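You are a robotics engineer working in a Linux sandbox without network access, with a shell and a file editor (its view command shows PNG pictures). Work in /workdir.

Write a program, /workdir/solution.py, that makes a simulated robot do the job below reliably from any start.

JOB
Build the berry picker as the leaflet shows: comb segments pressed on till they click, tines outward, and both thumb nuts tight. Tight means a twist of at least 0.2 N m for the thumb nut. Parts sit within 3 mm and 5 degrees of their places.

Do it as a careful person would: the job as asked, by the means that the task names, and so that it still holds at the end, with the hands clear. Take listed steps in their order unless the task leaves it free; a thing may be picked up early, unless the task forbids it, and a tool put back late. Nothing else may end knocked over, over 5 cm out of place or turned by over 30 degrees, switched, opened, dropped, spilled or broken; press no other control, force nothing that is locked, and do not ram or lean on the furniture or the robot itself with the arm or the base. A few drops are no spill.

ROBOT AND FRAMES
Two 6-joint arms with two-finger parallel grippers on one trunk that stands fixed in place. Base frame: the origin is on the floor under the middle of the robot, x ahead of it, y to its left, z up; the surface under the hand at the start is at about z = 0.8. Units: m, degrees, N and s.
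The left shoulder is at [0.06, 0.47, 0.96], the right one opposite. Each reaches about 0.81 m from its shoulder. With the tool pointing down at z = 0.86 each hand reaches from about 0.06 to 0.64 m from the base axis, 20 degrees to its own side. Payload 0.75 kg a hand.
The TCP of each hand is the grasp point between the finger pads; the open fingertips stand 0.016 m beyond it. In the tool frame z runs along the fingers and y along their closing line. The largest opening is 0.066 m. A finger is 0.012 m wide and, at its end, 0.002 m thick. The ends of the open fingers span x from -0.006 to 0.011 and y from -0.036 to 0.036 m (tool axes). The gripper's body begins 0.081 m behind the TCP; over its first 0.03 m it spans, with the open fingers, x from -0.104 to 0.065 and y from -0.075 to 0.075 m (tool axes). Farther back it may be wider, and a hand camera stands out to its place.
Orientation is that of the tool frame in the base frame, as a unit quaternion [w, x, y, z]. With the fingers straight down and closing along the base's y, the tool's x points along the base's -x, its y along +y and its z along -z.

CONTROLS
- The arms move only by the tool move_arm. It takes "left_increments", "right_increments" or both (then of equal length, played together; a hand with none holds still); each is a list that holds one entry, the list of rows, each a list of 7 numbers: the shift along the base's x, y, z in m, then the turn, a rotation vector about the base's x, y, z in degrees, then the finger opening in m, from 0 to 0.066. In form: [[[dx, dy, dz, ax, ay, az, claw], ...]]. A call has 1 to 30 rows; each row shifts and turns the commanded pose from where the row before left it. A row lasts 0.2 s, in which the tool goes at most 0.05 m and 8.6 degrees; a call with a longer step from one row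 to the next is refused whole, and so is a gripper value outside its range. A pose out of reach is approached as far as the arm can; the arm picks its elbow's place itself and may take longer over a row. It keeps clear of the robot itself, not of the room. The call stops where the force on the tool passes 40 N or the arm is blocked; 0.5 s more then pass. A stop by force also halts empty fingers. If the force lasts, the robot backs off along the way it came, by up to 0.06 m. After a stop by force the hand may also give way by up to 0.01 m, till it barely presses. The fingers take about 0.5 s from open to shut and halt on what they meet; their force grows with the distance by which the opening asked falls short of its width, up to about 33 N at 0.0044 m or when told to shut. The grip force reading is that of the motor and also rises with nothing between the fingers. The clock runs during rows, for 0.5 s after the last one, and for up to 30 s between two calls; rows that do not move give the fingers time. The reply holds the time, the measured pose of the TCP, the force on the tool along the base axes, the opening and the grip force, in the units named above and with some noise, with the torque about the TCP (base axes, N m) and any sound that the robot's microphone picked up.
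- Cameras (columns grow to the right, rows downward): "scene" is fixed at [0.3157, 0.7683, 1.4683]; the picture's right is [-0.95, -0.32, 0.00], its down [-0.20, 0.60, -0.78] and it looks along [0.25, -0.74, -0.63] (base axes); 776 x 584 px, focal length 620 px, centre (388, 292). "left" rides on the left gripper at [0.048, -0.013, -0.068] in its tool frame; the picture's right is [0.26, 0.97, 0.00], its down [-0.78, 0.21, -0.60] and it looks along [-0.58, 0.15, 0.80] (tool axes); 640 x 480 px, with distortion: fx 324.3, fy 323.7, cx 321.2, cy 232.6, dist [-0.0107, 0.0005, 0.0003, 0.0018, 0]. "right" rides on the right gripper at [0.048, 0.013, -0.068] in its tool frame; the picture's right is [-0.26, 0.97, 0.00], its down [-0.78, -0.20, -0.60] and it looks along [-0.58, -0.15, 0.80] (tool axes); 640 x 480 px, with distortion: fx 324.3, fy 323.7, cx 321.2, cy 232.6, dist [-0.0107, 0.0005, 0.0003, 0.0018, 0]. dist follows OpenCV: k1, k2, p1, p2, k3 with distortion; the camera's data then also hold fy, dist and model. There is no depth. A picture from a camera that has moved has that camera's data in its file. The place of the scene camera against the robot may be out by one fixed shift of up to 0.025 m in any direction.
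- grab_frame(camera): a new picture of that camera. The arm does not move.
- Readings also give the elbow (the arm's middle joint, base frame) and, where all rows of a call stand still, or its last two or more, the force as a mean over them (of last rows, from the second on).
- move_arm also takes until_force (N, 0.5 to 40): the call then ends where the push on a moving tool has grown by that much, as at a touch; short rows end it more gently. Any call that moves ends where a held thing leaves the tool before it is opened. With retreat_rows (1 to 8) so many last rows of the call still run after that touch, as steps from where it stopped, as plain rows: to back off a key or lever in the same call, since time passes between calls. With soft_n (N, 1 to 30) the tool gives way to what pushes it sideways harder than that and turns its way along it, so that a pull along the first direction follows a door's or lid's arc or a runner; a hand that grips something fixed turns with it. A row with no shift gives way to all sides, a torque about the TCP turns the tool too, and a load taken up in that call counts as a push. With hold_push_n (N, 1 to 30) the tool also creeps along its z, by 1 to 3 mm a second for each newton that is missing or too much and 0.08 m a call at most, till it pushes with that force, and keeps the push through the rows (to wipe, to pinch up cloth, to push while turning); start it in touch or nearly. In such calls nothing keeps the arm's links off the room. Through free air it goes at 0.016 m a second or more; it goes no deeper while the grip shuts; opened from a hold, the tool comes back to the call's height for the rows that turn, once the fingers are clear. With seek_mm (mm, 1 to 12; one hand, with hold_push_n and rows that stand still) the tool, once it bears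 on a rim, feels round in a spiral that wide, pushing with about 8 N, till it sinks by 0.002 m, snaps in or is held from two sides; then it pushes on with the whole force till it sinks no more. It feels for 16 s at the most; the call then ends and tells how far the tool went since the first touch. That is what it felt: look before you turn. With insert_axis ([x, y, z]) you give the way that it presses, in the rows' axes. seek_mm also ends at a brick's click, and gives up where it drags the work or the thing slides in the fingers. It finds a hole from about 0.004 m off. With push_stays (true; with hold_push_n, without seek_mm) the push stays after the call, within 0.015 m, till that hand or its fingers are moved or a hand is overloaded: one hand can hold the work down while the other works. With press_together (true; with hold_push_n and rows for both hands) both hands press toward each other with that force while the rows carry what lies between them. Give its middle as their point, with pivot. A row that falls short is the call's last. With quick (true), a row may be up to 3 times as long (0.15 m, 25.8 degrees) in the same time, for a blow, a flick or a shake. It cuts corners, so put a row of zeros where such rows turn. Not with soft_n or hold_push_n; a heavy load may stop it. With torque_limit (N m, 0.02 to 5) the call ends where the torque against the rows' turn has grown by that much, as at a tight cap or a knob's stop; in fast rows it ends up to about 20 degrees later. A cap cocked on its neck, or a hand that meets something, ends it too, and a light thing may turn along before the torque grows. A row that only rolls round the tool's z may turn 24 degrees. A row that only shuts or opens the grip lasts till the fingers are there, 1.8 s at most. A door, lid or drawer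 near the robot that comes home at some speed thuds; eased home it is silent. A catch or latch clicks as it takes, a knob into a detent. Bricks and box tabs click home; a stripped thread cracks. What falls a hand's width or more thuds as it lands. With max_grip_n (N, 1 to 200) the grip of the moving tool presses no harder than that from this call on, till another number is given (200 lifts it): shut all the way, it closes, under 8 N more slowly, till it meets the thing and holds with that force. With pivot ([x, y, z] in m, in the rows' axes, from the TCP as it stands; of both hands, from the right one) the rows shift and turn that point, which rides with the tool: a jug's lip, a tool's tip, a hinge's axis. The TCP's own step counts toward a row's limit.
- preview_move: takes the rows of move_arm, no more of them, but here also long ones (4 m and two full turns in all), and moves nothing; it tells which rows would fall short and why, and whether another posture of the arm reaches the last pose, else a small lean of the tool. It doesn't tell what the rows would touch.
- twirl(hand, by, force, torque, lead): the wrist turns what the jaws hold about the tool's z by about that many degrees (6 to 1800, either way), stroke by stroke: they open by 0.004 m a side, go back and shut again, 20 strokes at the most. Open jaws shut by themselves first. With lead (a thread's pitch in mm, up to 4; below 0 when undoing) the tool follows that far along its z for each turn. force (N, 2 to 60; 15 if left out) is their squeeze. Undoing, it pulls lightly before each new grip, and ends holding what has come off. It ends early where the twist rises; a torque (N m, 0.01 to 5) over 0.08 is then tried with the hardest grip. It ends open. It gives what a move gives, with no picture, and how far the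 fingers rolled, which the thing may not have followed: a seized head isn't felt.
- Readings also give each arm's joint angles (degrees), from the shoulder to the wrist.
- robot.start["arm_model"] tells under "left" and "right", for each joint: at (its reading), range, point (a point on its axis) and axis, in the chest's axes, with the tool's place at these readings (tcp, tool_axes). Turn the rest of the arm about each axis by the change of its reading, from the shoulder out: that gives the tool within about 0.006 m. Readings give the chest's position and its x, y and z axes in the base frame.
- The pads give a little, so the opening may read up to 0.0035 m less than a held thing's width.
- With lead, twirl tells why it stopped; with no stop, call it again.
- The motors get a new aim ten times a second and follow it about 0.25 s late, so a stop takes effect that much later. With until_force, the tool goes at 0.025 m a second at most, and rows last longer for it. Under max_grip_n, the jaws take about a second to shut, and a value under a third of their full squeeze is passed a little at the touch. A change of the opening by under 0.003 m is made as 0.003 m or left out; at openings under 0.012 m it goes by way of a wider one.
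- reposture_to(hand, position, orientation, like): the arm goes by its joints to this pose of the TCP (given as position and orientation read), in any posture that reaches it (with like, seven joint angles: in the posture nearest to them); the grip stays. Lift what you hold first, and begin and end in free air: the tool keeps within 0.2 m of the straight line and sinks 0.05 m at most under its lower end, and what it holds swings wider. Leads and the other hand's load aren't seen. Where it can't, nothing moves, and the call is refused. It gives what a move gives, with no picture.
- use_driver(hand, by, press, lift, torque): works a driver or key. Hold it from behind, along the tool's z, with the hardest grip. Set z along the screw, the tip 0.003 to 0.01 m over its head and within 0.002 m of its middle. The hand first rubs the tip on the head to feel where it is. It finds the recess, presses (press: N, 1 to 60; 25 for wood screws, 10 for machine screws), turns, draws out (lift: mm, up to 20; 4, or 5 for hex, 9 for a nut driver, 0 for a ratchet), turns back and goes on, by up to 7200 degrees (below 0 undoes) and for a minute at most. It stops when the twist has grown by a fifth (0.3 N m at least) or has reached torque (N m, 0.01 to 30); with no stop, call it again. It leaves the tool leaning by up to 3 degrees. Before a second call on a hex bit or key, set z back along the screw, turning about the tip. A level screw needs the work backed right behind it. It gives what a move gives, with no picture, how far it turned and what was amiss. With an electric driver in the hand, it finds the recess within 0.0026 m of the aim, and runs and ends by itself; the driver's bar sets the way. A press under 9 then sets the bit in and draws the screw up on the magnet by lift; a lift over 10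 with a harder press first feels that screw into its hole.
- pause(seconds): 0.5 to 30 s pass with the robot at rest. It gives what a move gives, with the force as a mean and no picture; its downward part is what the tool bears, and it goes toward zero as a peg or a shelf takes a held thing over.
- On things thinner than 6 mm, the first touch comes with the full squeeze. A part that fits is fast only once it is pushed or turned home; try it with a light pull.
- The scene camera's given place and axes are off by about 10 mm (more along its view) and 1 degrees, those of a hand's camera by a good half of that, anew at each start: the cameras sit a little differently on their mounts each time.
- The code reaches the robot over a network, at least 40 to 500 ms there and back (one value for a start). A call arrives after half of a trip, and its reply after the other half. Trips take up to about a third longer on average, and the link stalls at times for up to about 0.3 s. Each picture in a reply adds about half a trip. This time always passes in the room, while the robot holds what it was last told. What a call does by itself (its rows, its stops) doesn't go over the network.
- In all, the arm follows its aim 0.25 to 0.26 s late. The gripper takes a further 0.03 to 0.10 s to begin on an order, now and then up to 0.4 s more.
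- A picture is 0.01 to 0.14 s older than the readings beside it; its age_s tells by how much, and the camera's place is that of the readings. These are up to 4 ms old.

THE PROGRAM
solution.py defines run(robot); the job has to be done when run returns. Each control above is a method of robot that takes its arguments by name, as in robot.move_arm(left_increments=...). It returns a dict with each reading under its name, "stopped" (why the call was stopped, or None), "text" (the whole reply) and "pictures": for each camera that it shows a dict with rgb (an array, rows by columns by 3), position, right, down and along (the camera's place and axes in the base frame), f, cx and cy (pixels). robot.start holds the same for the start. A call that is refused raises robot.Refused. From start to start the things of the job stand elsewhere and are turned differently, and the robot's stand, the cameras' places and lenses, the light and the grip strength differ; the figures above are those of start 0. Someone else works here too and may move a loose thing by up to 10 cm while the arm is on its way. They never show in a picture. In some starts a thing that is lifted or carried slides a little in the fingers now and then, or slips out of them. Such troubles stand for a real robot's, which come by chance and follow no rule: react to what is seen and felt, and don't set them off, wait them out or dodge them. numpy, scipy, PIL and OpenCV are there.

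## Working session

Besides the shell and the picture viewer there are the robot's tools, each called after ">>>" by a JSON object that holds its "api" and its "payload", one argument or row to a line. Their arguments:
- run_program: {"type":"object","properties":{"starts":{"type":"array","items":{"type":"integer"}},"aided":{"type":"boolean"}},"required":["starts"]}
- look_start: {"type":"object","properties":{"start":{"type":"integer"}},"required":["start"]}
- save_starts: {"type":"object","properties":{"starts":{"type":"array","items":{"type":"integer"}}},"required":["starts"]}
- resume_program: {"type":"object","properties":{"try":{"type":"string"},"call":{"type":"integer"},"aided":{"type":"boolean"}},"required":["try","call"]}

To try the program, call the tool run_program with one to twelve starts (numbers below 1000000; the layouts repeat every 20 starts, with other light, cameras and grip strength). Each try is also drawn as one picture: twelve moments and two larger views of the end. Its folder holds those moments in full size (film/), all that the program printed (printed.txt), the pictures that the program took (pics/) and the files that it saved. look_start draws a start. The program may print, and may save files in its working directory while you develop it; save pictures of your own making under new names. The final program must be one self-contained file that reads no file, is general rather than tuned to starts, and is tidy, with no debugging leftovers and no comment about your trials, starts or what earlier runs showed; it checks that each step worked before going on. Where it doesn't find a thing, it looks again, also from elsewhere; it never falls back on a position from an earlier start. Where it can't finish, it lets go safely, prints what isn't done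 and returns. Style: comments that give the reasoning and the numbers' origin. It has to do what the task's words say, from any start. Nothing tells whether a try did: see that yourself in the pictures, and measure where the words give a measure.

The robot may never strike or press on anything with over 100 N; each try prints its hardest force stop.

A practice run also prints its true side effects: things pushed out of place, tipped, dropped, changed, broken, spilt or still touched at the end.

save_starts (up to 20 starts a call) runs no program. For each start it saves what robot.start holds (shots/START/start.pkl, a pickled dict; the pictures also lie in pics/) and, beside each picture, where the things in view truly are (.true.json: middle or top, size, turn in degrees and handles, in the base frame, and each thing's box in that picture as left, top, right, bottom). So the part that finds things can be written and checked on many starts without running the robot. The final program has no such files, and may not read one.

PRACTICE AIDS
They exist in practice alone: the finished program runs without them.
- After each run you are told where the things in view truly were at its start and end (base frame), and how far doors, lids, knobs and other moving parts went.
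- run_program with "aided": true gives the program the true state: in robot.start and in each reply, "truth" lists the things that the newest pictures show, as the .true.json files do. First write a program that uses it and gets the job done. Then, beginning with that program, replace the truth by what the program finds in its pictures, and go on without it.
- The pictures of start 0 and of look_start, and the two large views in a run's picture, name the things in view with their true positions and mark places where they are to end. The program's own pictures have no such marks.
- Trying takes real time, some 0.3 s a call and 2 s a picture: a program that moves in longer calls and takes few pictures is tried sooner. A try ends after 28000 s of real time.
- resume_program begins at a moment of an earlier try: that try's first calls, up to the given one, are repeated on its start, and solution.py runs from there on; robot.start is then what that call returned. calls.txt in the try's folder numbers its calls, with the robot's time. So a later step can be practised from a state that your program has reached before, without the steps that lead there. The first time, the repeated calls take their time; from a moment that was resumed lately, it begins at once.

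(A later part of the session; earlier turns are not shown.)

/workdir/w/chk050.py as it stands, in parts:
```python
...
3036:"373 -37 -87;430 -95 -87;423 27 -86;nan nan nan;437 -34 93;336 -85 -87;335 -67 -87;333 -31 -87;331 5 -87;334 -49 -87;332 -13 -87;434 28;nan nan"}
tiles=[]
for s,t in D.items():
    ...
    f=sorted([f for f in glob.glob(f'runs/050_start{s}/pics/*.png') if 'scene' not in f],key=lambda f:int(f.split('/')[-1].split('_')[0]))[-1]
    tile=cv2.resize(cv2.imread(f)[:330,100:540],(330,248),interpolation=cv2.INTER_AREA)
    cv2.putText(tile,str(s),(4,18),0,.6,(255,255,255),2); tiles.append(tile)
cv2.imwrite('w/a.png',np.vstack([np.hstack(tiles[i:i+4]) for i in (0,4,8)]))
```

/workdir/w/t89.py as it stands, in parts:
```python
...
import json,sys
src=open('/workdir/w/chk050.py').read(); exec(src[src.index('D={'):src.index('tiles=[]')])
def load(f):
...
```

>>> {"api": "run_program", "payload": {
  "starts": [3047,3048,3049,3050,3051,3052,3053,3054,3055,3056]
}}

```text
start 3047: the program ran to its end; ended at 1785 s after 943 calls; force stops 0; side effects: none; picture: runs/053_start3047/film.png
truly, at the start (base frame, m): clamp bar middle [0.444, -0.353, 0.822], turned -104.0 degrees; picker side middle [0.505, 0.285, 0.852], turned -90.0 degrees; picker side middle [0.505, 0.225, 0.852], turned -90.0 degrees; picker back middle [0.555, -0.245, 0.852], turned -90.0 degrees; berry gate middle [0.505, -0.245, 0.847], turned -90.0 degrees; handle plate middle [0.336, -0.295, 0.84], turned 88.0 degrees; comb segment middle [0.38, 0.375, 0.824], turned -113.0 degrees; comb segment middle [0.302, 0.319, 0.824], turned 87.0 degrees; comb segment middle [0.393, 0.252, 0.824], turned 21.0 degrees; comb segment middle [0.477, 0.137, 0.824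], turned 48.0 degrees; comb segment middle [0.289, 0.205, 0.824], turned -78.0 degrees; comb segment middle [0.31, 0.114, 0.824], turned -146.0 degrees; thumb nut middle [0.337, -0.187, 0.823], turned 14.0 degrees; thumb nut middle [0.258, 0.012, 0.823], turned -90.0 degrees; picker floor middle [0.425, 0.005, 0.862], turned -90.0 degrees; picker work board middle [0.445, 0.005, 0.807], turned -90.0 degrees
truly, at the end (base frame, m): clamp bar middle [0.367, 0.004, 0.839], turned 84.0 degrees; picker side middle [0.427, 0.059, 0.856], turned -95.0 degrees; picker side middle [0.415, -0.062, 0.856], turned -97.0 degrees; berry gate middle [0.391, 0.003, 0.86], turned 84.0 degrees; handle plate middle [0.432, -0.003, 0.912], turned -96.0 degrees; comb segment middle [0.324, -0.037, 0.834], turned -96.0 degrees; comb segment middle [0.326, -0.019, 0.834], turned -96.0 degrees; comb segment middle [0.331, 0.035, 0.834], turned -96.0 degrees; comb segment middle [0.329, 0.017, 0.834], turned -96.0 degrees; comb segment middle [0.333, 0.053, 0.834], turned -96.0 degrees; comb segment middle [0.328, -0.001, 0.834], turned -96.0 degrees; thumb nut middle [0.426, -0.064, 0.903], turned 111.0 degrees; thumb nut middle [0.438, 0.058, 0.903], turned -159.0 degrees; grow bag rim middle [0.429, 0.586, 0.993]; open grow bag middle [0.429, 0.586, 0.876], turned -90.0 degrees; side wall block middle [0.515, 0.255, 0.824], turned 0.0 degrees
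In its place: comb segment
In its place: comb segment
In its place: comb segment
In its place: comb segment
In its place: comb segment
In its place: comb segment
In its place: clamp bar
In its place: side
In its place: side
Trying again: the back has slipped out of the fingers
In its place: back
In its place: gate
In its place: handle plate
In its place: thumb nut
The thumb nut is tight, at about 0.36 N m.
In its place: thumb nut
Trying again: the floor has turned with the nut
The thumb nut is tight, at about 0.41 N m.
The gate hangs about 1.8 mm off the middle.
The berry picker is built.

start 3048: the program ran to its end; ended at 1485 s after 821 calls; force stops 0; side effects: none; picture: runs/053_start3048/film.png
truly, at the start (base frame, m): clamp bar middle [0.425, -0.362, 0.829], turned 78.0 degrees; picker side middle [0.505, 0.235, 0.852], turned -90.0 degrees; picker side middle [0.505, 0.175, 0.852], turned -90.0 degrees; picker back middle [0.555, -0.295, 0.852], turned -90.0 degrees; berry gate middle [0.505, -0.295, 0.847], turned -90.0 degrees; handle plate middle [0.321, -0.363, 0.84], turned -85.0 degrees; comb segment middle [0.345, 0.307, 0.824], turned -90.0 degrees; comb segment middle [0.345, 0.259, 0.824], turned -90.0 degrees; comb segment middle [0.292, 0.044, 0.824], turned 84.0 degrees; comb segment middle [0.302, 0.155, 0.824], turned 130.0 degrees; comb segment middle [0.459, 0.112, 0.824], turned 89.0 degrees; comb segment middle [0.44, 0.07, 0.824], turned -88.0 degrees; thumb nut middle [0.346, -0.217, 0.823], turned -59.0 degrees; thumb nut middle [0.259, -0.199, 0.823], turned 73.0 degrees; picker floor middle [0.425, -0.045, 0.862], turned -90.0 degrees; picker work board middle [0.445, -0.045, 0.807], turned -90.0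 degrees
truly, at the end (base frame, m): clamp bar middle [0.371, -0.046, 0.839], turned -90.0 degrees; picker side middle [0.425, 0.015, 0.856], turned -89.0 degrees; picker side middle [0.425, -0.108, 0.856], turned -90.0 degrees; berry gate middle [0.395, -0.047, 0.86], turned 90.0 degrees; handle plate middle [0.437, -0.046, 0.912], turned 90.0 degrees; comb segment middle [0.332, -0.091, 0.834], turned -90.0 degrees; comb segment middle [0.332, -0.073, 0.834], turned -90.0 degrees; comb segment middle [0.332, -0.001, 0.834], turned -90.0 degrees; comb segment middle [0.332, -0.055, 0.834], turned -90.0 degrees; comb segment middle [0.332, -0.019, 0.834], turned -90.0 degrees; comb segment middle [0.332, -0.037, 0.834], turned -90.0 degrees; thumb nut middle [0.436, 0.016, 0.903], turned -142.0 degrees; thumb nut middle [0.436, -0.107, 0.903], turned 70.0 degrees; grow bag rim middle [0.429, 0.536, 0.993]; open grow bag middle [0.429, 0.536, 0.876], turned -90.0 degrees; back wall block middle [0.527, -0.295, 0.824], turned -90.0 degrees
In its place: comb segment
In its place: comb segment
In its place: comb segment
In its place: comb segment
In its place: comb segment
In its place: comb segment
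In its place: clamp bar
In its place: side
In its place: side
In its place: back
In its place: gate
In its place: handle plate
In its place: thumb nut
The thumb nut is tight, at about 0.39 N m.
In its place: thumb nut
The thumb nut is tight, at about 0.34 N m.
The gate hangs about 0.7 mm off the middle.
The berry picker is built.

start 3049: the program ran to its end; ended at 1781 s after 695 calls; force stops 0; side effects: none; picture: runs/053_start3049/film.png
truly, at the start (base frame, m): clamp bar middle [0.443, -0.29, 0.829], turned 81.0 degrees; picker side middle [0.505, 0.235, 0.852], turned -90.0 degrees; picker side middle [0.505, 0.175, 0.852], turned -90.0 degrees; picker back middle [0.555, -0.295, 0.852], turned -90.0 degrees; berry gate middle [0.505, -0.295, 0.847], turned -90.0 degrees; handle plate middle [0.335, -0.325, 0.84], turned -90.0 degrees; comb segment middle [0.267, 0.287, 0.824], turned 178.0 degrees; comb segment middle [0.421, 0.321, 0.824], turned -121.0 degrees; comb segment middle [0.362, 0.205, 0.824], turned -76.0 degrees; comb segment middle [0.252, -0.027, 0.824], turned 169.0 degrees; comb segment middle [0.252, 0.138, 0.824], turned 165.0 degrees; comb segment middle [0.345, 0.067, 0.824], turned -90.0 degrees; thumb nut middle [0.26, -0.224, 0.823], turned -99.0 degrees; thumb nut middle [0.282, -0.152, 0.823], turned 84.0 degrees; picker floor middle [0.425, -0.045, 0.862], turned -90.0 degrees; picker work board middle [0.445, -0.045, 0.807], turned -90.0 degrees
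truly, at the end (base frame, m): clamp bar middle [0.371, -0.044, 0.839], turned -91.0 degrees; picker side middle [0.316, 0.113, 0.839], turned 116.0 degrees; picker side middle [0.349, 0.105, 0.855], turned -45.0 degrees; picker back middle [0.555, -0.295, 0.852], turned -90.0 degrees; berry gate middle [0.505, -0.295, 0.847], turned -90.0 degrees; handle plate middle [0.335, -0.325, 0.84], turned -90.0 degrees; comb segment middle [0.331, -0.071, 0.834], turned -91.0 degrees; comb segment middle [0.331, -0.089, 0.834], turned -91.0 degrees; comb segment middle [0.332, -0.035, 0.834], turned -91.0 degrees; comb segment middle [0.332, 0.001, 0.834], turned -91.0 degrees; comb segment middle [0.332, -0.053, 0.834], turned -91.0 degrees; comb segment middle [0.332, -0.017, 0.834], turned -91.0 degrees; thumb nut middle [0.26, -0.224, 0.823], turned -99.0 degrees; thumb nut middle [0.282, -0.152, 0.823], turned 84.0 degrees; grow bag rim middle [0.429, 0.536, 0.993]; open grow bag middle [0.429, 0.536, 0.876], turned -90.0 degrees
Trying again: the comb segment is not where it was
In its place: comb segment
In its place: comb segment
In its place: comb segment
Trying again: the comb segment is not met by the fingers as it should be
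In its place: comb segment
In its place: comb segment
In its place: comb segment
In its place: clamp bar
Trying again: the side has slipped out of the fingers
Trying again: the side does not go on
Trying again: no side can be brought to its place
Trying again: no side can be brought to its place
Trying again: no side can be brought to its place
Trying again: no side can be brought to its place
Trying again: no side can be brought to its place
Trying again: no side can be brought to its place
Trying again: no side can be brought to its place
Giving up: a step has gone wrong 9 times
Not done: 2 x side not built in; 1 x back not built in; 1 x gate not built in; 1 x handle plate not built in; 2 x thumb nut not built in

start 3050: the program ran to its end; ended at 1725 s after 868 calls; force stops 0; side effects: none; picture: runs/053_start3050/film.png
truly, at the start (base frame, m): clamp bar middle [0.485, -0.265, 0.829], turned -90.0 degrees; picker side middle [0.555, 0.285, 0.852], turned -90.0 degrees; picker side middle [0.555, 0.225, 0.852], turned -90.0 degrees; picker back middle [0.605, -0.245, 0.852], turned -90.0 degrees; berry gate middle [0.555, -0.245, 0.847], turned -90.0 degrees; handle plate middle [0.363, -0.366, 0.84], turned 165.0 degrees; comb segment middle [0.392, 0.26, 0.824], turned -70.0 degrees; comb segment middle [0.394, 0.309, 0.824], turned -90.0 degrees; comb segment middle [0.331, 0.065, 0.824], turned -72.0 degrees; comb segment middle [0.394, 0.213, 0.824], turned -90.0 degrees; comb segment middle [0.499, -0.094, 0.824], turned -77.0 degrees; comb segment middle [0.48, 0.149, 0.824], turned -4.0 degrees; thumb nut middle [0.312, -0.195, 0.823], turned 60.0 degrees; thumb nut middle [0.375, -0.02, 0.823], turned 140.0 degrees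; picker floor middle [0.475, 0.005, 0.862], turned -90.0 degrees; picker work board middle [0.495, 0.005, 0.807], turned -90.0 degrees
truly, at the end (base frame, m): clamp bar middle [0.399, 0.003, 0.839], turned -94.0 degrees; picker side middle [0.448, -0.063, 0.856], turned -94.0 degrees; picker side middle [0.458, 0.06, 0.856], turned -94.0 degrees; berry gate middle [0.423, 0.001, 0.86], turned -95.0 degrees; handle plate middle [0.464, -0.002, 0.912], turned -95.0 degrees; comb segment middle [0.362, 0.033, 0.834], turned -95.0 degrees; comb segment middle [0.359, -0.003, 0.834], turned -95.0 degrees; comb segment middle [0.361, 0.015, 0.834], turned -95.0 degrees; comb segment middle [0.363, 0.051, 0.834], turned -95.0 degrees; comb segment middle [0.358, -0.021, 0.834], turned -95.0 degrees; comb segment middle [0.356, -0.039, 0.834], turned -95.0 degrees; thumb nut middle [0.469, 0.059, 0.903], turned 140.0 degrees; thumb nut middle [0.459, -0.064, 0.903], turned -144.0 degrees; grow bag rim middle [0.479, 0.586, 0.993]; open grow bag middle [0.479, 0.586, 0.876], turned -90.0 degrees
Trying again: the comb segment is not where it was
In its place: comb segment
In its place: comb segment
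In its place: comb segment
In its place: comb segment
In its place: comb segment
In its place: comb segment
In its place: clamp bar
In its place: side
In its place: side
In its place: back
In its place: gate
In its place: handle plate
In its place: thumb nut
The thumb nut is tight, at about 0.34 N m.
In its place: thumb nut
The thumb nut is tight, at about 0.47 N m.
The gate hangs about 0.8 mm off the middle.
The berry picker is built.

start 3051: the program ran to its end; ended at 1858 s after 895 calls; force stops 0; side effects: none; picture: runs/053_start3051/film.png
truly, at the start (base frame, m): clamp bar middle [0.435, -0.315, 0.829], turned -90.0 degrees; picker side middle [0.505, 0.235, 0.852], turned -90.0 degrees; picker side middle [0.505, 0.175, 0.852], turned -90.0 degrees; picker back middle [0.555, -0.295, 0.852], turned -90.0 degrees; berry gate middle [0.505, -0.295, 0.847], turned -90.0 degrees; handle plate middle [0.33, -0.341, 0.84], turned -117.0 degrees; comb segment middle [0.283, 0.298, 0.824], turned 12.0 degrees; comb segment middle [0.497, 0.313, 0.824], turned 102.0 degrees; comb segment middle [0.365, 0.266, 0.824], turned 107.0 degrees; comb segment middle [0.345, 0.163, 0.824], turned -90.0 degrees; comb segment middle [0.282, -0.067, 0.824], turned 79.0 degrees; comb segment middle [0.345, 0.067, 0.824], turned -90.0 degrees; thumb nut middle [0.326, 0.012, 0.823], turned 11.0 degrees; thumb nut middle [0.379, 0.11, 0.823], turned 166.0 degrees; back wall block middle [0.53, -0.295, 0.824], turned -90.0 degrees; picker floor middle [0.425, -0.045, 0.862], turned -90.0 degrees
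truly, at the end (base frame, m): clamp bar middle [0.366, -0.035, 0.839], turned -93.0 degrees; picker side middle [0.424, 0.023, 0.856], turned -93.0 degrees; picker side middle [0.416, -0.099, 0.856], turned -94.0 degrees; berry gate middle [0.391, -0.035, 0.86], turned 86.0 degrees; handle plate middle [0.431, -0.038, 0.912], turned 86.0 degrees; comb segment middle [0.324, -0.077, 0.834], turned -94.0 degrees; comb segment middle [0.326, -0.059, 0.834], turned -94.0 degrees; comb segment middle [0.329, -0.005, 0.834], turned -94.0 degrees; comb segment middle [0.327, -0.041, 0.834], turned -94.0 degrees; comb segment middle [0.33, 0.013, 0.834], turned -94.0 degrees; comb segment middle [0.328, -0.023, 0.834], turned -94.0 degrees; thumb nut middle [0.427, -0.1, 0.903], turned -11.0 degrees; thumb nut middle [0.435, 0.022, 0.903], turned 80.0 degrees; grow bag rim middle [0.429, 0.536, 0.993]; open grow bag middle [0.429, 0.536, 0.876], turned -90.0 degrees; back wall block middle [0.529, -0.295, 0.824], turned -91.0 degrees
In its place: comb segment
In its place: comb segment
In its place: comb segment
In its place: comb segment
In its place: comb segment
In its place: comb segment
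In its place: clamp bar
In its place: side
In its place: side
In its place: back
In its place: gate
In its place: handle plate
In its place: thumb nut
The thumb nut is tight, at about 0.34 N m.
In its place: thumb nut
The thumb nut is tight, at about 0.36 N m.
Trying again: the gate is not to be made out
The gate hangs about 0.7 mm off the middle.
The berry picker is built.

start 3052: the program ran to its end; ended at 1624 s after 935 calls; force stops 0; side effects: none; picture: runs/053_start3052/film.png
truly, at the start (base frame, m): clamp bar middle [0.477, -0.217, 0.829], turned -77.0 degrees; picker side middle [0.555, 0.235, 0.852], turned -90.0 degrees; picker side middle [0.555, 0.175, 0.852], turned -90.0 degrees; picker back middle [0.605, -0.295, 0.852], turned -90.0 degrees; berry gate middle [0.555, -0.295, 0.847], turned -90.0 degrees; handle plate middle [0.419, -0.421, 0.84], turned -50.0 degrees; comb segment middle [0.542, 0.323, 0.824], turned 115.0 degrees; comb segment middle [0.395, 0.259, 0.824], turned -90.0 degrees; comb segment middle [0.395, 0.211, 0.824], turned -90.0 degrees; comb segment middle [0.343, 0.154, 0.824], turned -60.0 degrees; comb segment middle [0.454, 0.124, 0.824], turned -99.0 degrees; comb segment middle [0.395, 0.067, 0.824], turned -90.0 degrees; thumb nut middle [0.329, -0.139, 0.823], turned -128.0 degrees; thumb nut middle [0.361, -0.013, 0.823], turned 78.0 degrees; picker floor middle [0.475, -0.045, 0.862], turned -90.0 degrees; picker work board middle [0.495, -0.045, 0.807], turned -90.0 degrees
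truly, at the end (base frame, m): clamp bar middle [0.391, -0.038, 0.839], turned -91.0 degrees; picker side middle [0.446, 0.022, 0.856], turned -91.0 degrees; picker side middle [0.444, -0.1, 0.856], turned -91.0 degrees; berry gate middle [0.415, -0.037, 0.86], turned 89.0 degrees; handle plate middle [0.456, -0.039, 0.912], turned 89.0 degrees; comb segment middle [0.353, -0.029, 0.834], turned -91.0 degrees; comb segment middle [0.352, -0.083, 0.834], turned -91.0 degrees; comb segment middle [0.353, 0.007, 0.834], turned -91.0 degrees; comb segment middle [0.353, -0.011, 0.834], turned -91.0 degrees; comb segment middle [0.352, -0.065, 0.834], turned -91.0 degrees; comb segment middle [0.353, -0.047, 0.834], turned -91.0 degrees; thumb nut middle [0.457, 0.022, 0.903], turned -65.0 degrees; thumb nut middle [0.456, -0.101, 0.903], turned -149.0 degrees; grow bag rim middle [0.479, 0.536, 0.993]; open grow bag middle [0.479, 0.536, 0.876], turned -90.0 degrees
In its place: comb segment
In its place: comb segment
In its place: comb segment
In its place: comb segment
In its place: comb segment
In its place: comb segment
Trying again: the clamp bar is not where it was
In its place: clamp bar
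In its place: side
Trying again: the side is held up on its way in
In its place: side
In its place: back
In its place: gate
In its place: handle plate
In its place: thumb nut
The thumb nut is tight, at about 0.31 N m.
In its place: thumb nut
The thumb nut is tight, at about 0.37 N m.
The gate hangs about 1.5 mm off the middle.
The berry picker is built.

start 3053: the program ran to its end; ended at 1500 s after 931 calls; force stops 0; side effects: none; picture: runs/053_start3053/film.png
truly, at the start (base frame, m): clamp bar middle [0.419, -0.245, 0.829], turned 93.0 degrees; picker side middle [0.505, 0.335, 0.852], turned -90.0 degrees; picker side middle [0.505, 0.275, 0.852], turned -90.0 degrees; picker back middle [0.555, -0.195, 0.852], turned -90.0 degrees; berry gate middle [0.505, -0.195, 0.847], turned -90.0 degrees; handle plate middle [0.335, -0.225, 0.84], turned -90.0 degrees; comb segment middle [0.303, 0.401, 0.824], turned -3.0 degrees; comb segment middle [0.485, 0.149, 0.824], turned 85.0 degrees; comb segment middle [0.39, 0.316, 0.824], turned -159.0 degrees; comb segment middle [0.287, 0.266, 0.824], turned -104.0 degrees; comb segment middle [0.34, 0.198, 0.824], turned -73.0 degrees; comb segment middle [0.267, 0.109, 0.824], turned 22.0 degrees; thumb nut middle [0.324, 0.136, 0.823], turned 174.0 degrees; thumb nut middle [0.284, -0.081, 0.823], turned -110.0 degrees; side wall block middle [0.515, 0.305, 0.824], turned 0.0 degrees; picker floor middle [0.425, 0.055, 0.862], turned -90.0 degrees
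truly, at the end (base frame, m): clamp bar middle [0.359, 0.02, 0.839], turned 96.0 degrees; picker side middle [0.42, -0.035, 0.856], turned -84.0 degrees; picker side middle [0.407, 0.087, 0.856], turned -84.0 degrees; berry gate middle [0.384, 0.023, 0.86], turned -84.0 degrees; handle plate middle [0.425, 0.027, 0.912], turned 96.0 degrees; comb segment middle [0.326, -0.029, 0.834], turned -84.0 degrees; comb segment middle [0.324, -0.011, 0.834], turned -84.0 degrees; comb segment middle [0.32, 0.025, 0.834], turned -84.0 degrees; comb segment middle [0.318, 0.043, 0.834], turned -84.0 degrees; comb segment middle [0.322, 0.007, 0.834], turned -84.0 degrees; comb segment middle [0.316, 0.061, 0.834], turned -84.0 degrees; thumb nut middle [0.418, 0.088, 0.903], turned 161.0 degrees; thumb nut middle [0.431, -0.034, 0.903], turned -169.0 degrees; grow bag rim middle [0.429, 0.636, 0.993]; side wall block middle [0.515, 0.305, 0.824], turned 0.0 degrees; back wall block middle [0.528, -0.195, 0.824], turned -90.0 degrees
In its place: comb segment
In its place: comb segment
In its place: comb segment
In its place: comb segment
In its place: comb segment
In its place: comb segment
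In its place: clamp bar
In its place: side
Trying again: the side does not go on
In its place: side
In its place: back
In its place: gate
In its place: handle plate
In its place: thumb nut
The thumb nut is tight, at about 0.36 N m.
In its place: thumb nut
The thumb nut is tight, at about 0.33 N m.
The gate hangs about 0.1 mm off the middle.
The berry picker is built.

start 3054: the program ran to its end; ended at 1764 s after 931 calls; force stops 1, the hardest at 40 N; side effects: none; picture: runs/053_start3054/film.png
truly, at the start (base frame, m): clamp bar middle [0.472, -0.346, 0.829], turned -85.0 degrees; picker side middle [0.555, 0.135, 0.852], turned -90.0 degrees; picker side middle [0.555, 0.075, 0.852], turned -90.0 degrees; picker back middle [0.605, -0.395, 0.852], turned -90.0 degrees; berry gate middle [0.555, -0.395, 0.847], turned -90.0 degrees; handle plate middle [0.432, -0.523, 0.84], turned 173.0 degrees; comb segment middle [0.454, 0.22, 0.824], turned 125.0 degrees; comb segment middle [0.315, 0.119, 0.824], turned 1.0 degrees; comb segment middle [0.394, 0.111, 0.824], turned -90.0 degrees; comb segment middle [0.445, -0.052, 0.824], turned 91.0 degrees; comb segment middle [0.394, 0.015, 0.824], turned -90.0 degrees; comb segment middle [0.348, -0.171, 0.824], turned -8.0 degrees; thumb nut middle [0.3, -0.254, 0.823], turned -22.0 degrees; thumb nut middle [0.32, -0.385, 0.823], turned -74.0 degrees; picker floor middle [0.475, -0.145, 0.862], turned -90.0 degrees; back wall block middle [0.58, -0.395, 0.824], turned -90.0 degrees
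truly, at the end (base frame, m): clamp bar middle [0.363, -0.091, 0.839], turned -95.0 degrees; picker side middle [0.412, -0.157, 0.856], turned -95.0 degrees; picker side middle [0.422, -0.035, 0.856], turned -94.0 degrees; berry gate middle [0.387, -0.092, 0.86], turned -95.0 degrees; handle plate middle [0.429, -0.097, 0.912], turned 85.0 degrees; comb segment middle [0.321, -0.133, 0.834], turned -95.0 degrees; comb segment middle [0.325, -0.079, 0.834], turned -95.0 degrees; comb segment middle [0.322, -0.115, 0.834], turned -95.0 degrees; comb segment middle [0.327, -0.061, 0.834], turned -95.0 degrees; comb segment middle [0.324, -0.097, 0.834], turned -95.0 degrees; comb segment middle [0.328, -0.043, 0.834], turned -95.0 degrees; thumb nut middle [0.433, -0.036, 0.903], turned 36.0 degrees; thumb nut middle [0.423, -0.158, 0.903], turned -29.0 degrees; grow bag rim middle [0.479, 0.436, 0.993]; open grow bag middle [0.479, 0.436, 0.876], turned -90.0 degrees; picker floor middle [0.417, -0.096, 0.862], turned -95.0 degrees
In its place: comb segment
In its place: comb segment
In its place: comb segment
In its place: comb segment
In its place: comb segment
In its place: comb segment
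In its place: clamp bar
In its place: side
In its place: side
Trying again: the back has slipped out of the fingers
In its place: back
In its place: gate
In its place: handle plate
In its place: thumb nut
The thumb nut is tight, at about 0.41 N m.
In its place: thumb nut
The thumb nut is tight, at about 0.37 N m.
The gate hangs about 1.0 mm off the middle.
The berry picker is built.

start 3055: the program ran to its end; ended at 1497 s after 828 calls; force stops 0; side effects: none; picture: runs/053_start3055/film.png
truly, at the start (base frame, m): clamp bar middle [0.515, -0.061, 0.829], turned 10.0 degrees; picker side middle [0.555, 0.335, 0.852], turned -90.0 degrees; picker side middle [0.555, 0.275, 0.852], turned -90.0 degrees; picker back middle [0.605, -0.195, 0.852], turned -90.0 degrees; berry gate middle [0.555, -0.195, 0.847], turned -90.0 degrees; handle plate middle [0.385, -0.225, 0.84], turned -90.0 degrees; comb segment middle [0.412, 0.358, 0.824], turned 81.0 degrees; comb segment middle [0.298, 0.081, 0.824], turned -4.0 degrees; comb segment middle [0.549, 0.398, 0.824], turned 84.0 degrees; comb segment middle [0.395, 0.263, 0.824], turned -90.0 degrees; comb segment middle [0.326, 0.194, 0.824], turned -52.0 degrees; comb segment middle [0.522, 0.194, 0.824], turned 134.0 degrees; thumb nut middle [0.392, -0.119, 0.823], turned 35.0 degrees; thumb nut middle [0.378, -0.043, 0.823], turned 155.0 degrees; picker floor middle [0.475, 0.055, 0.862], turned -90.0 degrees; picker work board middle [0.495, 0.055, 0.807], turned -90.0 degrees
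truly, at the end (base frame, m): clamp bar middle [0.368, 0.015, 0.839], turned 90.0 degrees; picker side middle [0.422, 0.077, 0.856], turned -89.0 degrees; picker side middle [0.423, -0.046, 0.856], turned -90.0 degrees; berry gate middle [0.393, 0.014, 0.86], turned -90.0 degrees; handle plate middle [0.434, 0.016, 0.912], turned 90.0 degrees; comb segment middle [0.33, 0.006, 0.834], turned -90.0 degrees; comb segment middle [0.33, 0.06, 0.834], turned -90.0 degrees; comb segment middle [0.33, -0.03, 0.834], turned -90.0 degrees; comb segment middle [0.33, 0.042, 0.834], turned -90.0 degrees; comb segment middle [0.33, 0.024, 0.834], turned -90.0 degrees; comb segment middle [0.33, -0.012, 0.834], turned -90.0 degrees; thumb nut middle [0.434, 0.077, 0.903], turned -33.0 degrees; thumb nut middle [0.434, -0.046, 0.903], turned -123.0 degrees; grow bag rim middle [0.479, 0.636, 0.993]
In its place: comb segment
In its place: comb segment
In its place: comb segment
In its place: comb segment
In its place: comb segment
In its place: comb segment
In its place: clamp bar
In its place: side
In its place: side
In its place: back
In its place: gate
In its place: handle plate
In its place: thumb nut
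The thumb nut is tight, at about 0.42 N m.
In its place: thumb nut
The thumb nut is tight, at about 0.40 N m.
The gate hangs about 0.8 mm off the middle.
The berry picker is built.

start 3056: the program ran to its end; ended at 1397 s after 823 calls; force stops 0; side effects: none; picture: runs/053_start3056/film.png
truly, at the start (base frame, m): clamp bar middle [0.358, -0.241, 0.829], turned -65.0 degrees; picker side middle [0.505, 0.235, 0.852], turned -90.0 degrees; picker side middle [0.505, 0.175, 0.852], turned -90.0 degrees; picker back middle [0.555, -0.295, 0.852], turned -90.0 degrees; berry gate middle [0.505, -0.295, 0.847], turned -90.0 degrees; handle plate middle [0.335, -0.42, 0.84], turned -76.0 degrees; comb segment middle [0.429, 0.321, 0.824], turned 78.0 degrees; comb segment middle [0.345, 0.259, 0.824], turned -90.0 degrees; comb segment middle [0.274, 0.159, 0.824], turned -167.0 degrees; comb segment middle [0.28, -0.067, 0.824], turned 28.0 degrees; comb segment middle [0.449, 0.091, 0.824], turned 33.0 degrees; comb segment middle [0.366, 0.115, 0.824], turned -1.0 degrees; thumb nut middle [0.268, 0.017, 0.823], turned 79.0 degrees; thumb nut middle [0.262, -0.173, 0.823], turned -46.0 degrees; side wall block middle [0.515, 0.205, 0.824], turned 0.0 degrees; picker floor middle [0.425, -0.045, 0.862], turned -90.0 degrees
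truly, at the end (base frame, m): clamp bar middle [0.375, -0.045, 0.839], turned -93.0 degrees; picker side middle [0.432, 0.013, 0.856], turned -92.0 degrees; picker side middle [0.426, -0.109, 0.856], turned -93.0 degrees; berry gate middle [0.399, -0.047, 0.86], turned 87.0 degrees; handle plate middle [0.44, -0.048, 0.912], turned 87.0 degrees; comb segment middle [0.334, -0.088, 0.834], turned -92.0 degrees; comb segment middle [0.335, -0.07, 0.834], turned -92.0 degrees; comb segment middle [0.336, -0.052, 0.834], turned -92.0 degrees; comb segment middle [0.338, 0.002, 0.834], turned -92.0 degrees; comb segment middle [0.337, -0.034, 0.834], turned -92.0 degrees; comb segment middle [0.337, -0.016, 0.834], turned -92.0 degrees; thumb nut middle [0.443, 0.013, 0.903], turned -76.0 degrees; thumb nut middle [0.438, -0.109, 0.903], turned -23.0 degrees; grow bag rim middle [0.429, 0.536, 0.993]; open grow bag middle [0.429, 0.536, 0.876], turned -90.0 degrees; side wall block middle [0.515, 0.205, 0.824], turned 0.0 degrees
Trying again: the thumb nut is not where it was
In its place: comb segment
In its place: comb segment
In its place: comb segment
In its place: comb segment
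In its place: comb segment
In its place: comb segment
In its place: clamp bar
In its place: side
In its place: side
In its place: back
In its place: gate
In its place: handle plate
In its place: thumb nut
The thumb nut is tight, at about 0.44 N m.
In its place: thumb nut
The thumb nut is tight, at about 0.37 N m.
The gate hangs about 0.4 mm off the middle.
The berry picker is built.
```

```bash
cd /workdir && cp -r runs/053_start3049 keep/ && python - <<'E'
s=open('w/chk050.py').read()
i=s.index('D={'); j=s.index('tiles=[]')
D='''D={3047:"367 4 84;427 59 -95;415 -62 -97;391 3 84;432 -3 -96;324 -37 -96;326 -19 -96;331 35 -96;329 17 -96;333 53 -96;328 -1 -96;426 -64;438 58",
3048:"371 -46 -90;425 15 -89;425 -108 -90;395 -47 90;437 -46 90;332 -91 -90;332 -73 -90;332 -1 -90;332 -55 -90;332 -19 -90;332 -37 -90;436 16;436 -107",
3050:"399 3 -94;448 -63 -94;458 60 -94;423 1 -95;464 -2 -95;362 33 -95;359 -3 -95;361 15 -95;363 51 -95;358 -21 -95;356 -39 -95;469 59;459 -64",
3051:"366 -35 -93;424 23 -93;416 -99 -94;391 -35 86;431 -38 86;324 -77 -94;326 -59 -94;329 -5 -94;327 -41 -94;330 13 -94;328 -23 -94;427 -100;435 22",
3052:"391 -38 -91;446 22 -91;444 -100 -91;415 -37 89;456 -39 89;353 -29 -91;352 -83 -91;353 7 -91;353 -11 -91;352 -65 -91;353 -47 -91;457 22;456 -101",
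3053:"359 20 96;420 -35 -84;407 87 -84;384 23 -84;425 27 96;326 -29 -84;324 -11 -84;320 25 -84;318 43 -84;322 7 -84;316 61 -84;418 88;431 -34",
3054:"363 -91 -95;412 -157 -95;422 -35 -94;387 -92 -95;429 -97 85;321 -133 -95;325 -79 -95;322 -115 -95;327 -61 -95;324 -97 -95;328 -43 -95;433 -36;423 -158",
3055:"368 15 90;422 77 -89;423 -46 -90;393 14 -90;434 16 90;330 6 -90;330 60 -90;330 -30 -90;330 42 -90;330 24 -90;330 -12 -90;434 77;434 -46",
3056:"375 -45 -93;432 13 -92;426 -109 -93;399 -47 87;440 -48 87;334 -88 -92;335 -70 -92;336 -52 -92;338 2 -92;337 -34 -92;337 -16 -92;443 13;438 -109"}
'''
s=s[:i]+D+s[j:].replace('050_','053_').replace('tiles[i:i+4]) for i in (0,4,8)','tiles[i:i+3]) for i in (0,3,6)').replace('(330,248)','(440,330)')
open('w/chk053.py','w').write(s)
E
python w/chk053.py; ls runs/053_start3049/film runs/053_start3049/pics | grep -v json | tr '\n' ' '; grep -i -n "stop\|force" runs/053_start3054/calls.txt | head
```

```text
3047 turn -6 gate 0.2 1.5 others max 1.0 yaw max 1.2
3048 turn 0 gate 0.5 -1.2 others max 1.1 yaw max 0.8
3050 turn -5 gate 0.7 0.1 others max 0.9 yaw max 0.6
3051 turn -4 gate 1.3 1.2 others max 0.9 yaw max 0.8
3052 turn -1 gate -0.1 1.8 others max 0.8 yaw max 0.3
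3053 turn 6 gate 0.9 0.3 others max 0.6 yaw max 0.1
3054 turn -5 gate 0.1 1.3 others max 0.9 yaw max 0.8
3055 turn 0 gate 0.5 -1.2 others max 0.7 yaw max 0.8
3056 turn -3 gate 0.3 -1.1 others max 1.3 yaw max 0.6
runs/053_start3049/film: 00_0s.png 01_41s.png 02_120s.png 03_221s.png 04_309s.png 05_443s.png 06_548s.png 07_751s.png 08_1063s.png 09_1319s.png 10_1605s.png 11_1781s.png  runs/053_start3049/pics: 000_left.png 000_right.png 000_scene.png 005_left.png 008_left.png 010_left.png 013_left.png 016_left.png 018_left.png 021_left.png 023_left.png 026_left.png 031_right.png 034_right.png 036_right.png 039_right.png 041_right.png 044_right.png 046_right.png 049_right.png 051_right.png 055_left.png 059_left.png 061_left.png 063_left.png 066_left.png 068_left.png 072_left.png 074_left.png 081_left.png 085_left.png 096_right.png 098_right.png 105_right.png 109_right.png 112_right.png 116_right.png 126_right.png 130_left.png 132_left.png 138_left.png 141_left.png 144_left.png 148_left.png 157_left.png 159_left.png 161_left.png 168_left.png 170_left.png 173_left.png 177_left.png 187_left.png 189_left.png 191_left.png 198_left.png 200_left.png 202_left.png 205_left.png 207_left.png 210_left.png 212_left.png 218_left.png 220_left.png 230_left.png 232_left.png 239_left.png 241_left.png 245_left.png 249_left.png 259_left.png 261_left.png 263_left.png 269_left.png 271_left.png 275_left.png 279_left.png 283_left.png 292_left.png 296_left.png 298_left.png 304_left.png 307_left.png 317_right.png 319_right.png 326_right.png 329_right.png 333_right.png 341_right.png 344_right.png 346_right.png 353_right.png 356_right.png 359_right.png 363_right.png 366_right.png 369_right.png 374_right.png 377_left.png 379_left.png 385_left.png 390_left.png 392_left.png 395_left.png 397_left.png 399_left.png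 402_left.png 404_left.png 406_left.png 408_left.png 411_right.png 413_right.png 415_right.png 417_right.png 421_left.png 423_left.png 425_left.png 427_left.png 433_left.png 436_left.png 440_left.png 444_left.png 451_left.png 458_left.png 465_left.png 469_left.png 473_left.png 481_left.png 488_left.png 494_left.png 502_left.png 504_left.png 506_left.png 509_left.png 511_left.png 513_left.png 515_left.png 517_left.png 519_left.png 522_right.png 524_right.png 527_right.png 529_right.png 532_left.png 534_left.png 536_left.png 538_left.png 541_right.png 543_right.png 546_right.png 548_right.png 551_left.png 553_left.png 555_left.png 557_left.png 560_right.png 562_right.png 565_right.png 567_right.png 569_right.png 571_right.png 573_right.png 575_right.png 578_right.png 580_right.png 582_right.png 584_right.png 586_right.png 588_right.png 591_left.png 593_left.png 596_left.png 598_left.png 600_left.png 602_left.png 605_right.png 607_right.png 609_right.png 611_right.png 614_left.png 616_left.png 618_left.png 621_left.png 624_right.png 626_right.png 628_right.png 630_right.png 633_left.png 635_left.png 637_left.png 639_left.png 642_right.png 645_right.png 647_right.png 649_right.png 652_left.png 654_left.png 656_left.png 658_left.png 661_right.png 663_right.png 665_right.png 667_right.png 671_right.png 673_right.png 675_right.png 677_right.png 679_right.png 681_right.png 683_right.png 685_right.png 687_right.png 689_right.png 693_left.png 695_left.png 697_left.png 699_left.png 702_right.png 704_right.png 706_right.png 708_right.png 711_left.png 713_left.png 715_left.png 717_left.png 720_right.png 723_right.png 725_right.png 727_right.png 731_left.png 733_left.png 735_left.png 737_left.png 740_right.png 742_right.png 744_right.png 746_right.png 
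```

View /workdir/w/a.png

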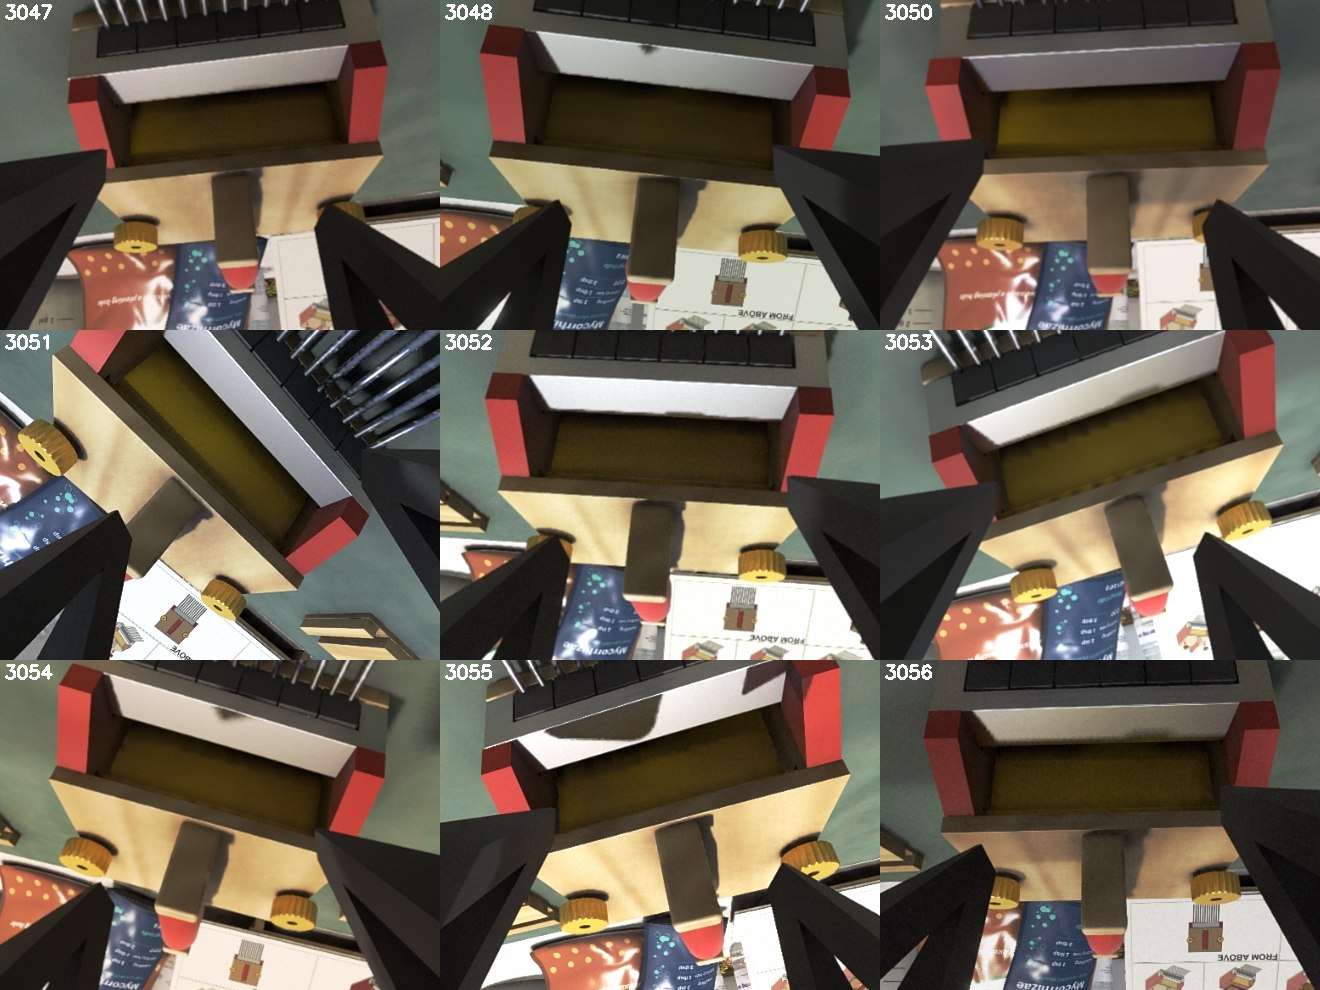

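View /workdir/runs/053_start3049/film.png

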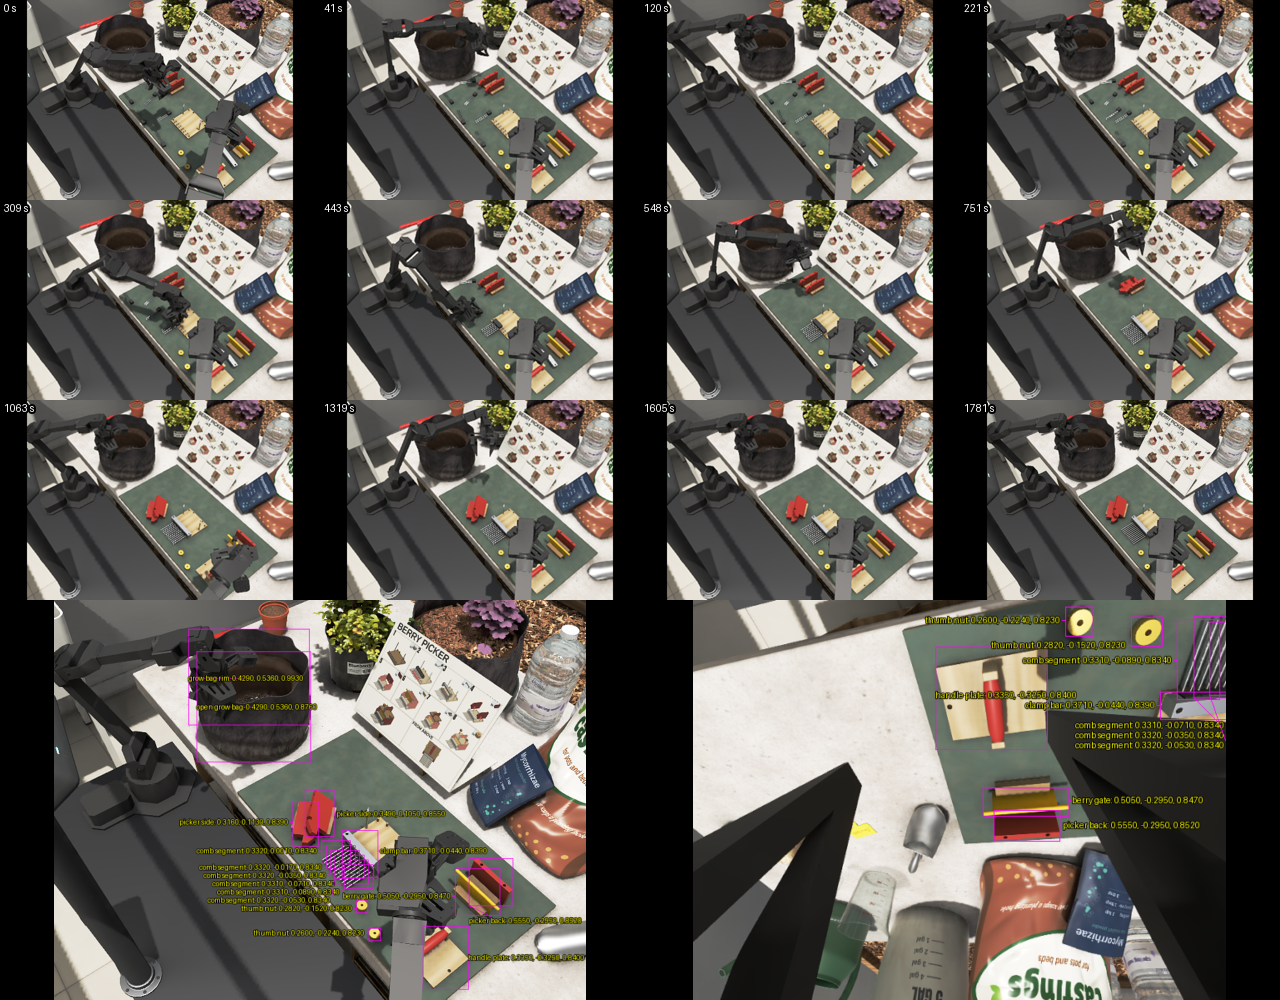

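```bash
cd /workdir && python - <<'E'
import cv2,numpy as np
L=[379,385,390,392,397,399,423,427,433,436,440,444,451,458,465,473,494,502,504,509]
T=[]
for c in L:
    im=cv2.resize(cv2.imread(f'keep/053_start3049/pics/{c:03d}_left.png'),(352,264),interpolation=cv2.INTER_AREA)
    cv2.putText(im,str(c),(4,20),0,.7,(0,255,255),2);T.append(im)
cv2.imwrite('w/a.png',np.vstack([np.hstack(T[i:i+4]) for i in range(0,20,4)]))
E
grep -n "def sight_load" -A42 src/g_bench.py; sed -n 172,200p src/h_act.py; grep -n "SLOTS =" -B3 -A4 src/*.py; grep -n "rack" src/c_zparts.py
```

```text
110:    def sight_load(self, arm, picture):
111-        """Checks how the part sits between the fingers; tells whether it has been seen there.
112-
113-        One camera tells little along its line of sight, so the hold found at the picking stands
114-        until the part has plainly slid down the pads or turned on them."""
115-        pads = pose(TIP - Z * 6 * MM)
116-        roll = 3.0 if arm.load.kind in ('gate', 'lid') else 0.3      # these two are held by round bars
117-        # The small parts are too light to turn on the pads by themselves.
118-        handicap = 0.03 if arm.load.kind in ('comb', 'nut') and not arm.pressed else 0.001
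119-
120-        def fit_at(hold, shift, turn):
121-            A = adjoint(inv(hold) @ pads)
122-            doubt = A @ spread((shift, 0.15, shift), (roll, turn, 0.3)) @ A.T
123-            return fit(picture, arm.load.shape, inv(arm.lens()) @ hold, doubt, tries=2)
124-
125-        kept, down = fit_at(arm.taken, 0.3, 0.4), -arm.tool[2, :3] * (1, 0, 1)
126-        others = [fit_at(shifted(arm.taken, down * way * MM), 1.2, 0.5) for way in range(-6, 22, 3)]
127-        others += [fit_at(pads @ pose(turn=rot(Y * angle * DEG)) @ inv(pads) @ arm.taken, 1.0, 2.5)
128-                   for angle in range(-45, 46, 5) if angle and handicap * abs(angle) < 0.4]
129-        for other in others:
130-            other.score *= min(other.count / max(kept.count, 1), 1)
131-            other.score -= handicap * abs(rotvec(arm.lens() @ other.T @ inv(arm.taken))[1]) / DEG
132-        slid = max(others, key=lambda other: other.score)
133-        note('held ' + arm.load.kind, kept, between(inv(arm.lens()) @ arm.taken, kept.T))
134-        if slid.score > max(kept.score + 0.1, 0.4) and slid.firm > 20:
135-            note('     SLID', slid, between(inv(arm.lens()) @ arm.taken, slid.T))
136-            arm.hold = arm.taken = arm.lens() @ slid.T
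137-        elif kept.score > FAIR_FIT:
138-            arm.hold = arm.lens() @ kept.T
139-        return max(kept.score, slid.score) > FAIR_FIT
140-
141-    def go(self, arm, q):
142-        """Takes an arm to joint angles q round all that is known to stand about."""
143-        for other in self.arms:
144-            if other is not arm and np.abs(other.q - other.park).max() > 5 * DEG:
145-                self.travel(other, other.park)
146-        self.travel(arm, q)
147-
148-    def travel(self, arm, q):
149-        arm.bias = np.zeros(6)
150-        way = plan_way(arm, q, self.besides())
151-        if way is None:
152-            raise Trouble('no free way for the %s arm' % arm.name)
    def gauge(self, arm, seat, sure=False):
        """Looks at the held part and the floor in one picture, so that the arm's errors drop out.
        Returns the tool's pose that brings the part to its seat. Down among its like a part may not
        stand out, so it has to be seen only if sure is set."""
        picture = arm.photo()
        if not self.sight_load(arm, picture) and sure:
            raise Trouble('the %s is not to be seen in the fingers' % arm.load.kind)
        return self.sight_floor(arm, picture) @ seat @ inv(arm.hold)

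    def holds_fast(self, arm):
        """Tries a comb with a light pull. One that is on its studs takes the floor along, and is set down again."""
        low = arm.tool
        arm.relax()
        arm.line(shifted(low, Z * 18 * MM), shift=6 * MM, rest=2)
        picture, shape, A = arm.photo(), self.assembly(), adjoint(arm.carry.seat)
        stays, follows = (self.sight(arm, picture, shape, T, doubt, [self.floor, *self.built()]).score for T, doubt in (
            (self.floor.T, lying_doubt(self.floor.T, 3, 1.5)),
            (arm.tool @ inv(low) @ self.floor.T, A @ spread(2, (1.5, 5, 1.5)) @ A.T)))
        say('   TUG stays %.2f follows %.2f' % (stays, follows))
        if follows > max(stays, FAIR_FIT):
            arm.line(low, shift=4 * MM, rest=2)
            return True
        return False

    def press_for_click(self, arm, point):
        """Presses ever harder, as a push fit takes up to 25 N; tells whether it has clicked."""
        for force in range(12, 29, 4):
            if arm.clicked or not arm.push(force, point):
                break
src/c_zparts.py-176-# How many turns about its z leave a part looking the same.
src/c_zparts.py-177-SYMMETRY = dict(board=2, floor=1, comb=1, side=1, bar=2, back=2, gate=2, lid=2, nut=24)
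src/c_zparts.py-178-# The thin parts come standing in the slots of racks: a slot's pose in the part's frame.
src/c_zparts.py:179:SLOTS = dict(side=flat(10 * MM, 0, -6 * MM), back=flat(0, 0, -6 * MM, np.pi / 2), gate=flat(0, 0, -6 * MM, np.pi / 2))
src/c_zparts.py-180-# How a part may lie after a fall, as turns in degrees from upright: first the ways from which one
src/c_zparts.py-181-# quarter turn of a hand rights it, then those that take two.
src/c_zparts.py-182-FALLEN = dict(comb=([90 * X, -90 * X, 90 * Y], [180 * X]), bar=([90 * X], [90 * Y, 180 * X]),
src/c_zparts.py-183-              side=([90 * Y], [90 * X, -90 * X, 180 * X]), back=([90 * X], [90 * Y]),
115:def make_rack():
116:    """The half of a rack that holds one thin part."""
150:              flap=make_flap(), rack=make_rack(), space=make_space())
178:# The thin parts come standing in the slots of racks: a slot's pose in the part's frame.
```

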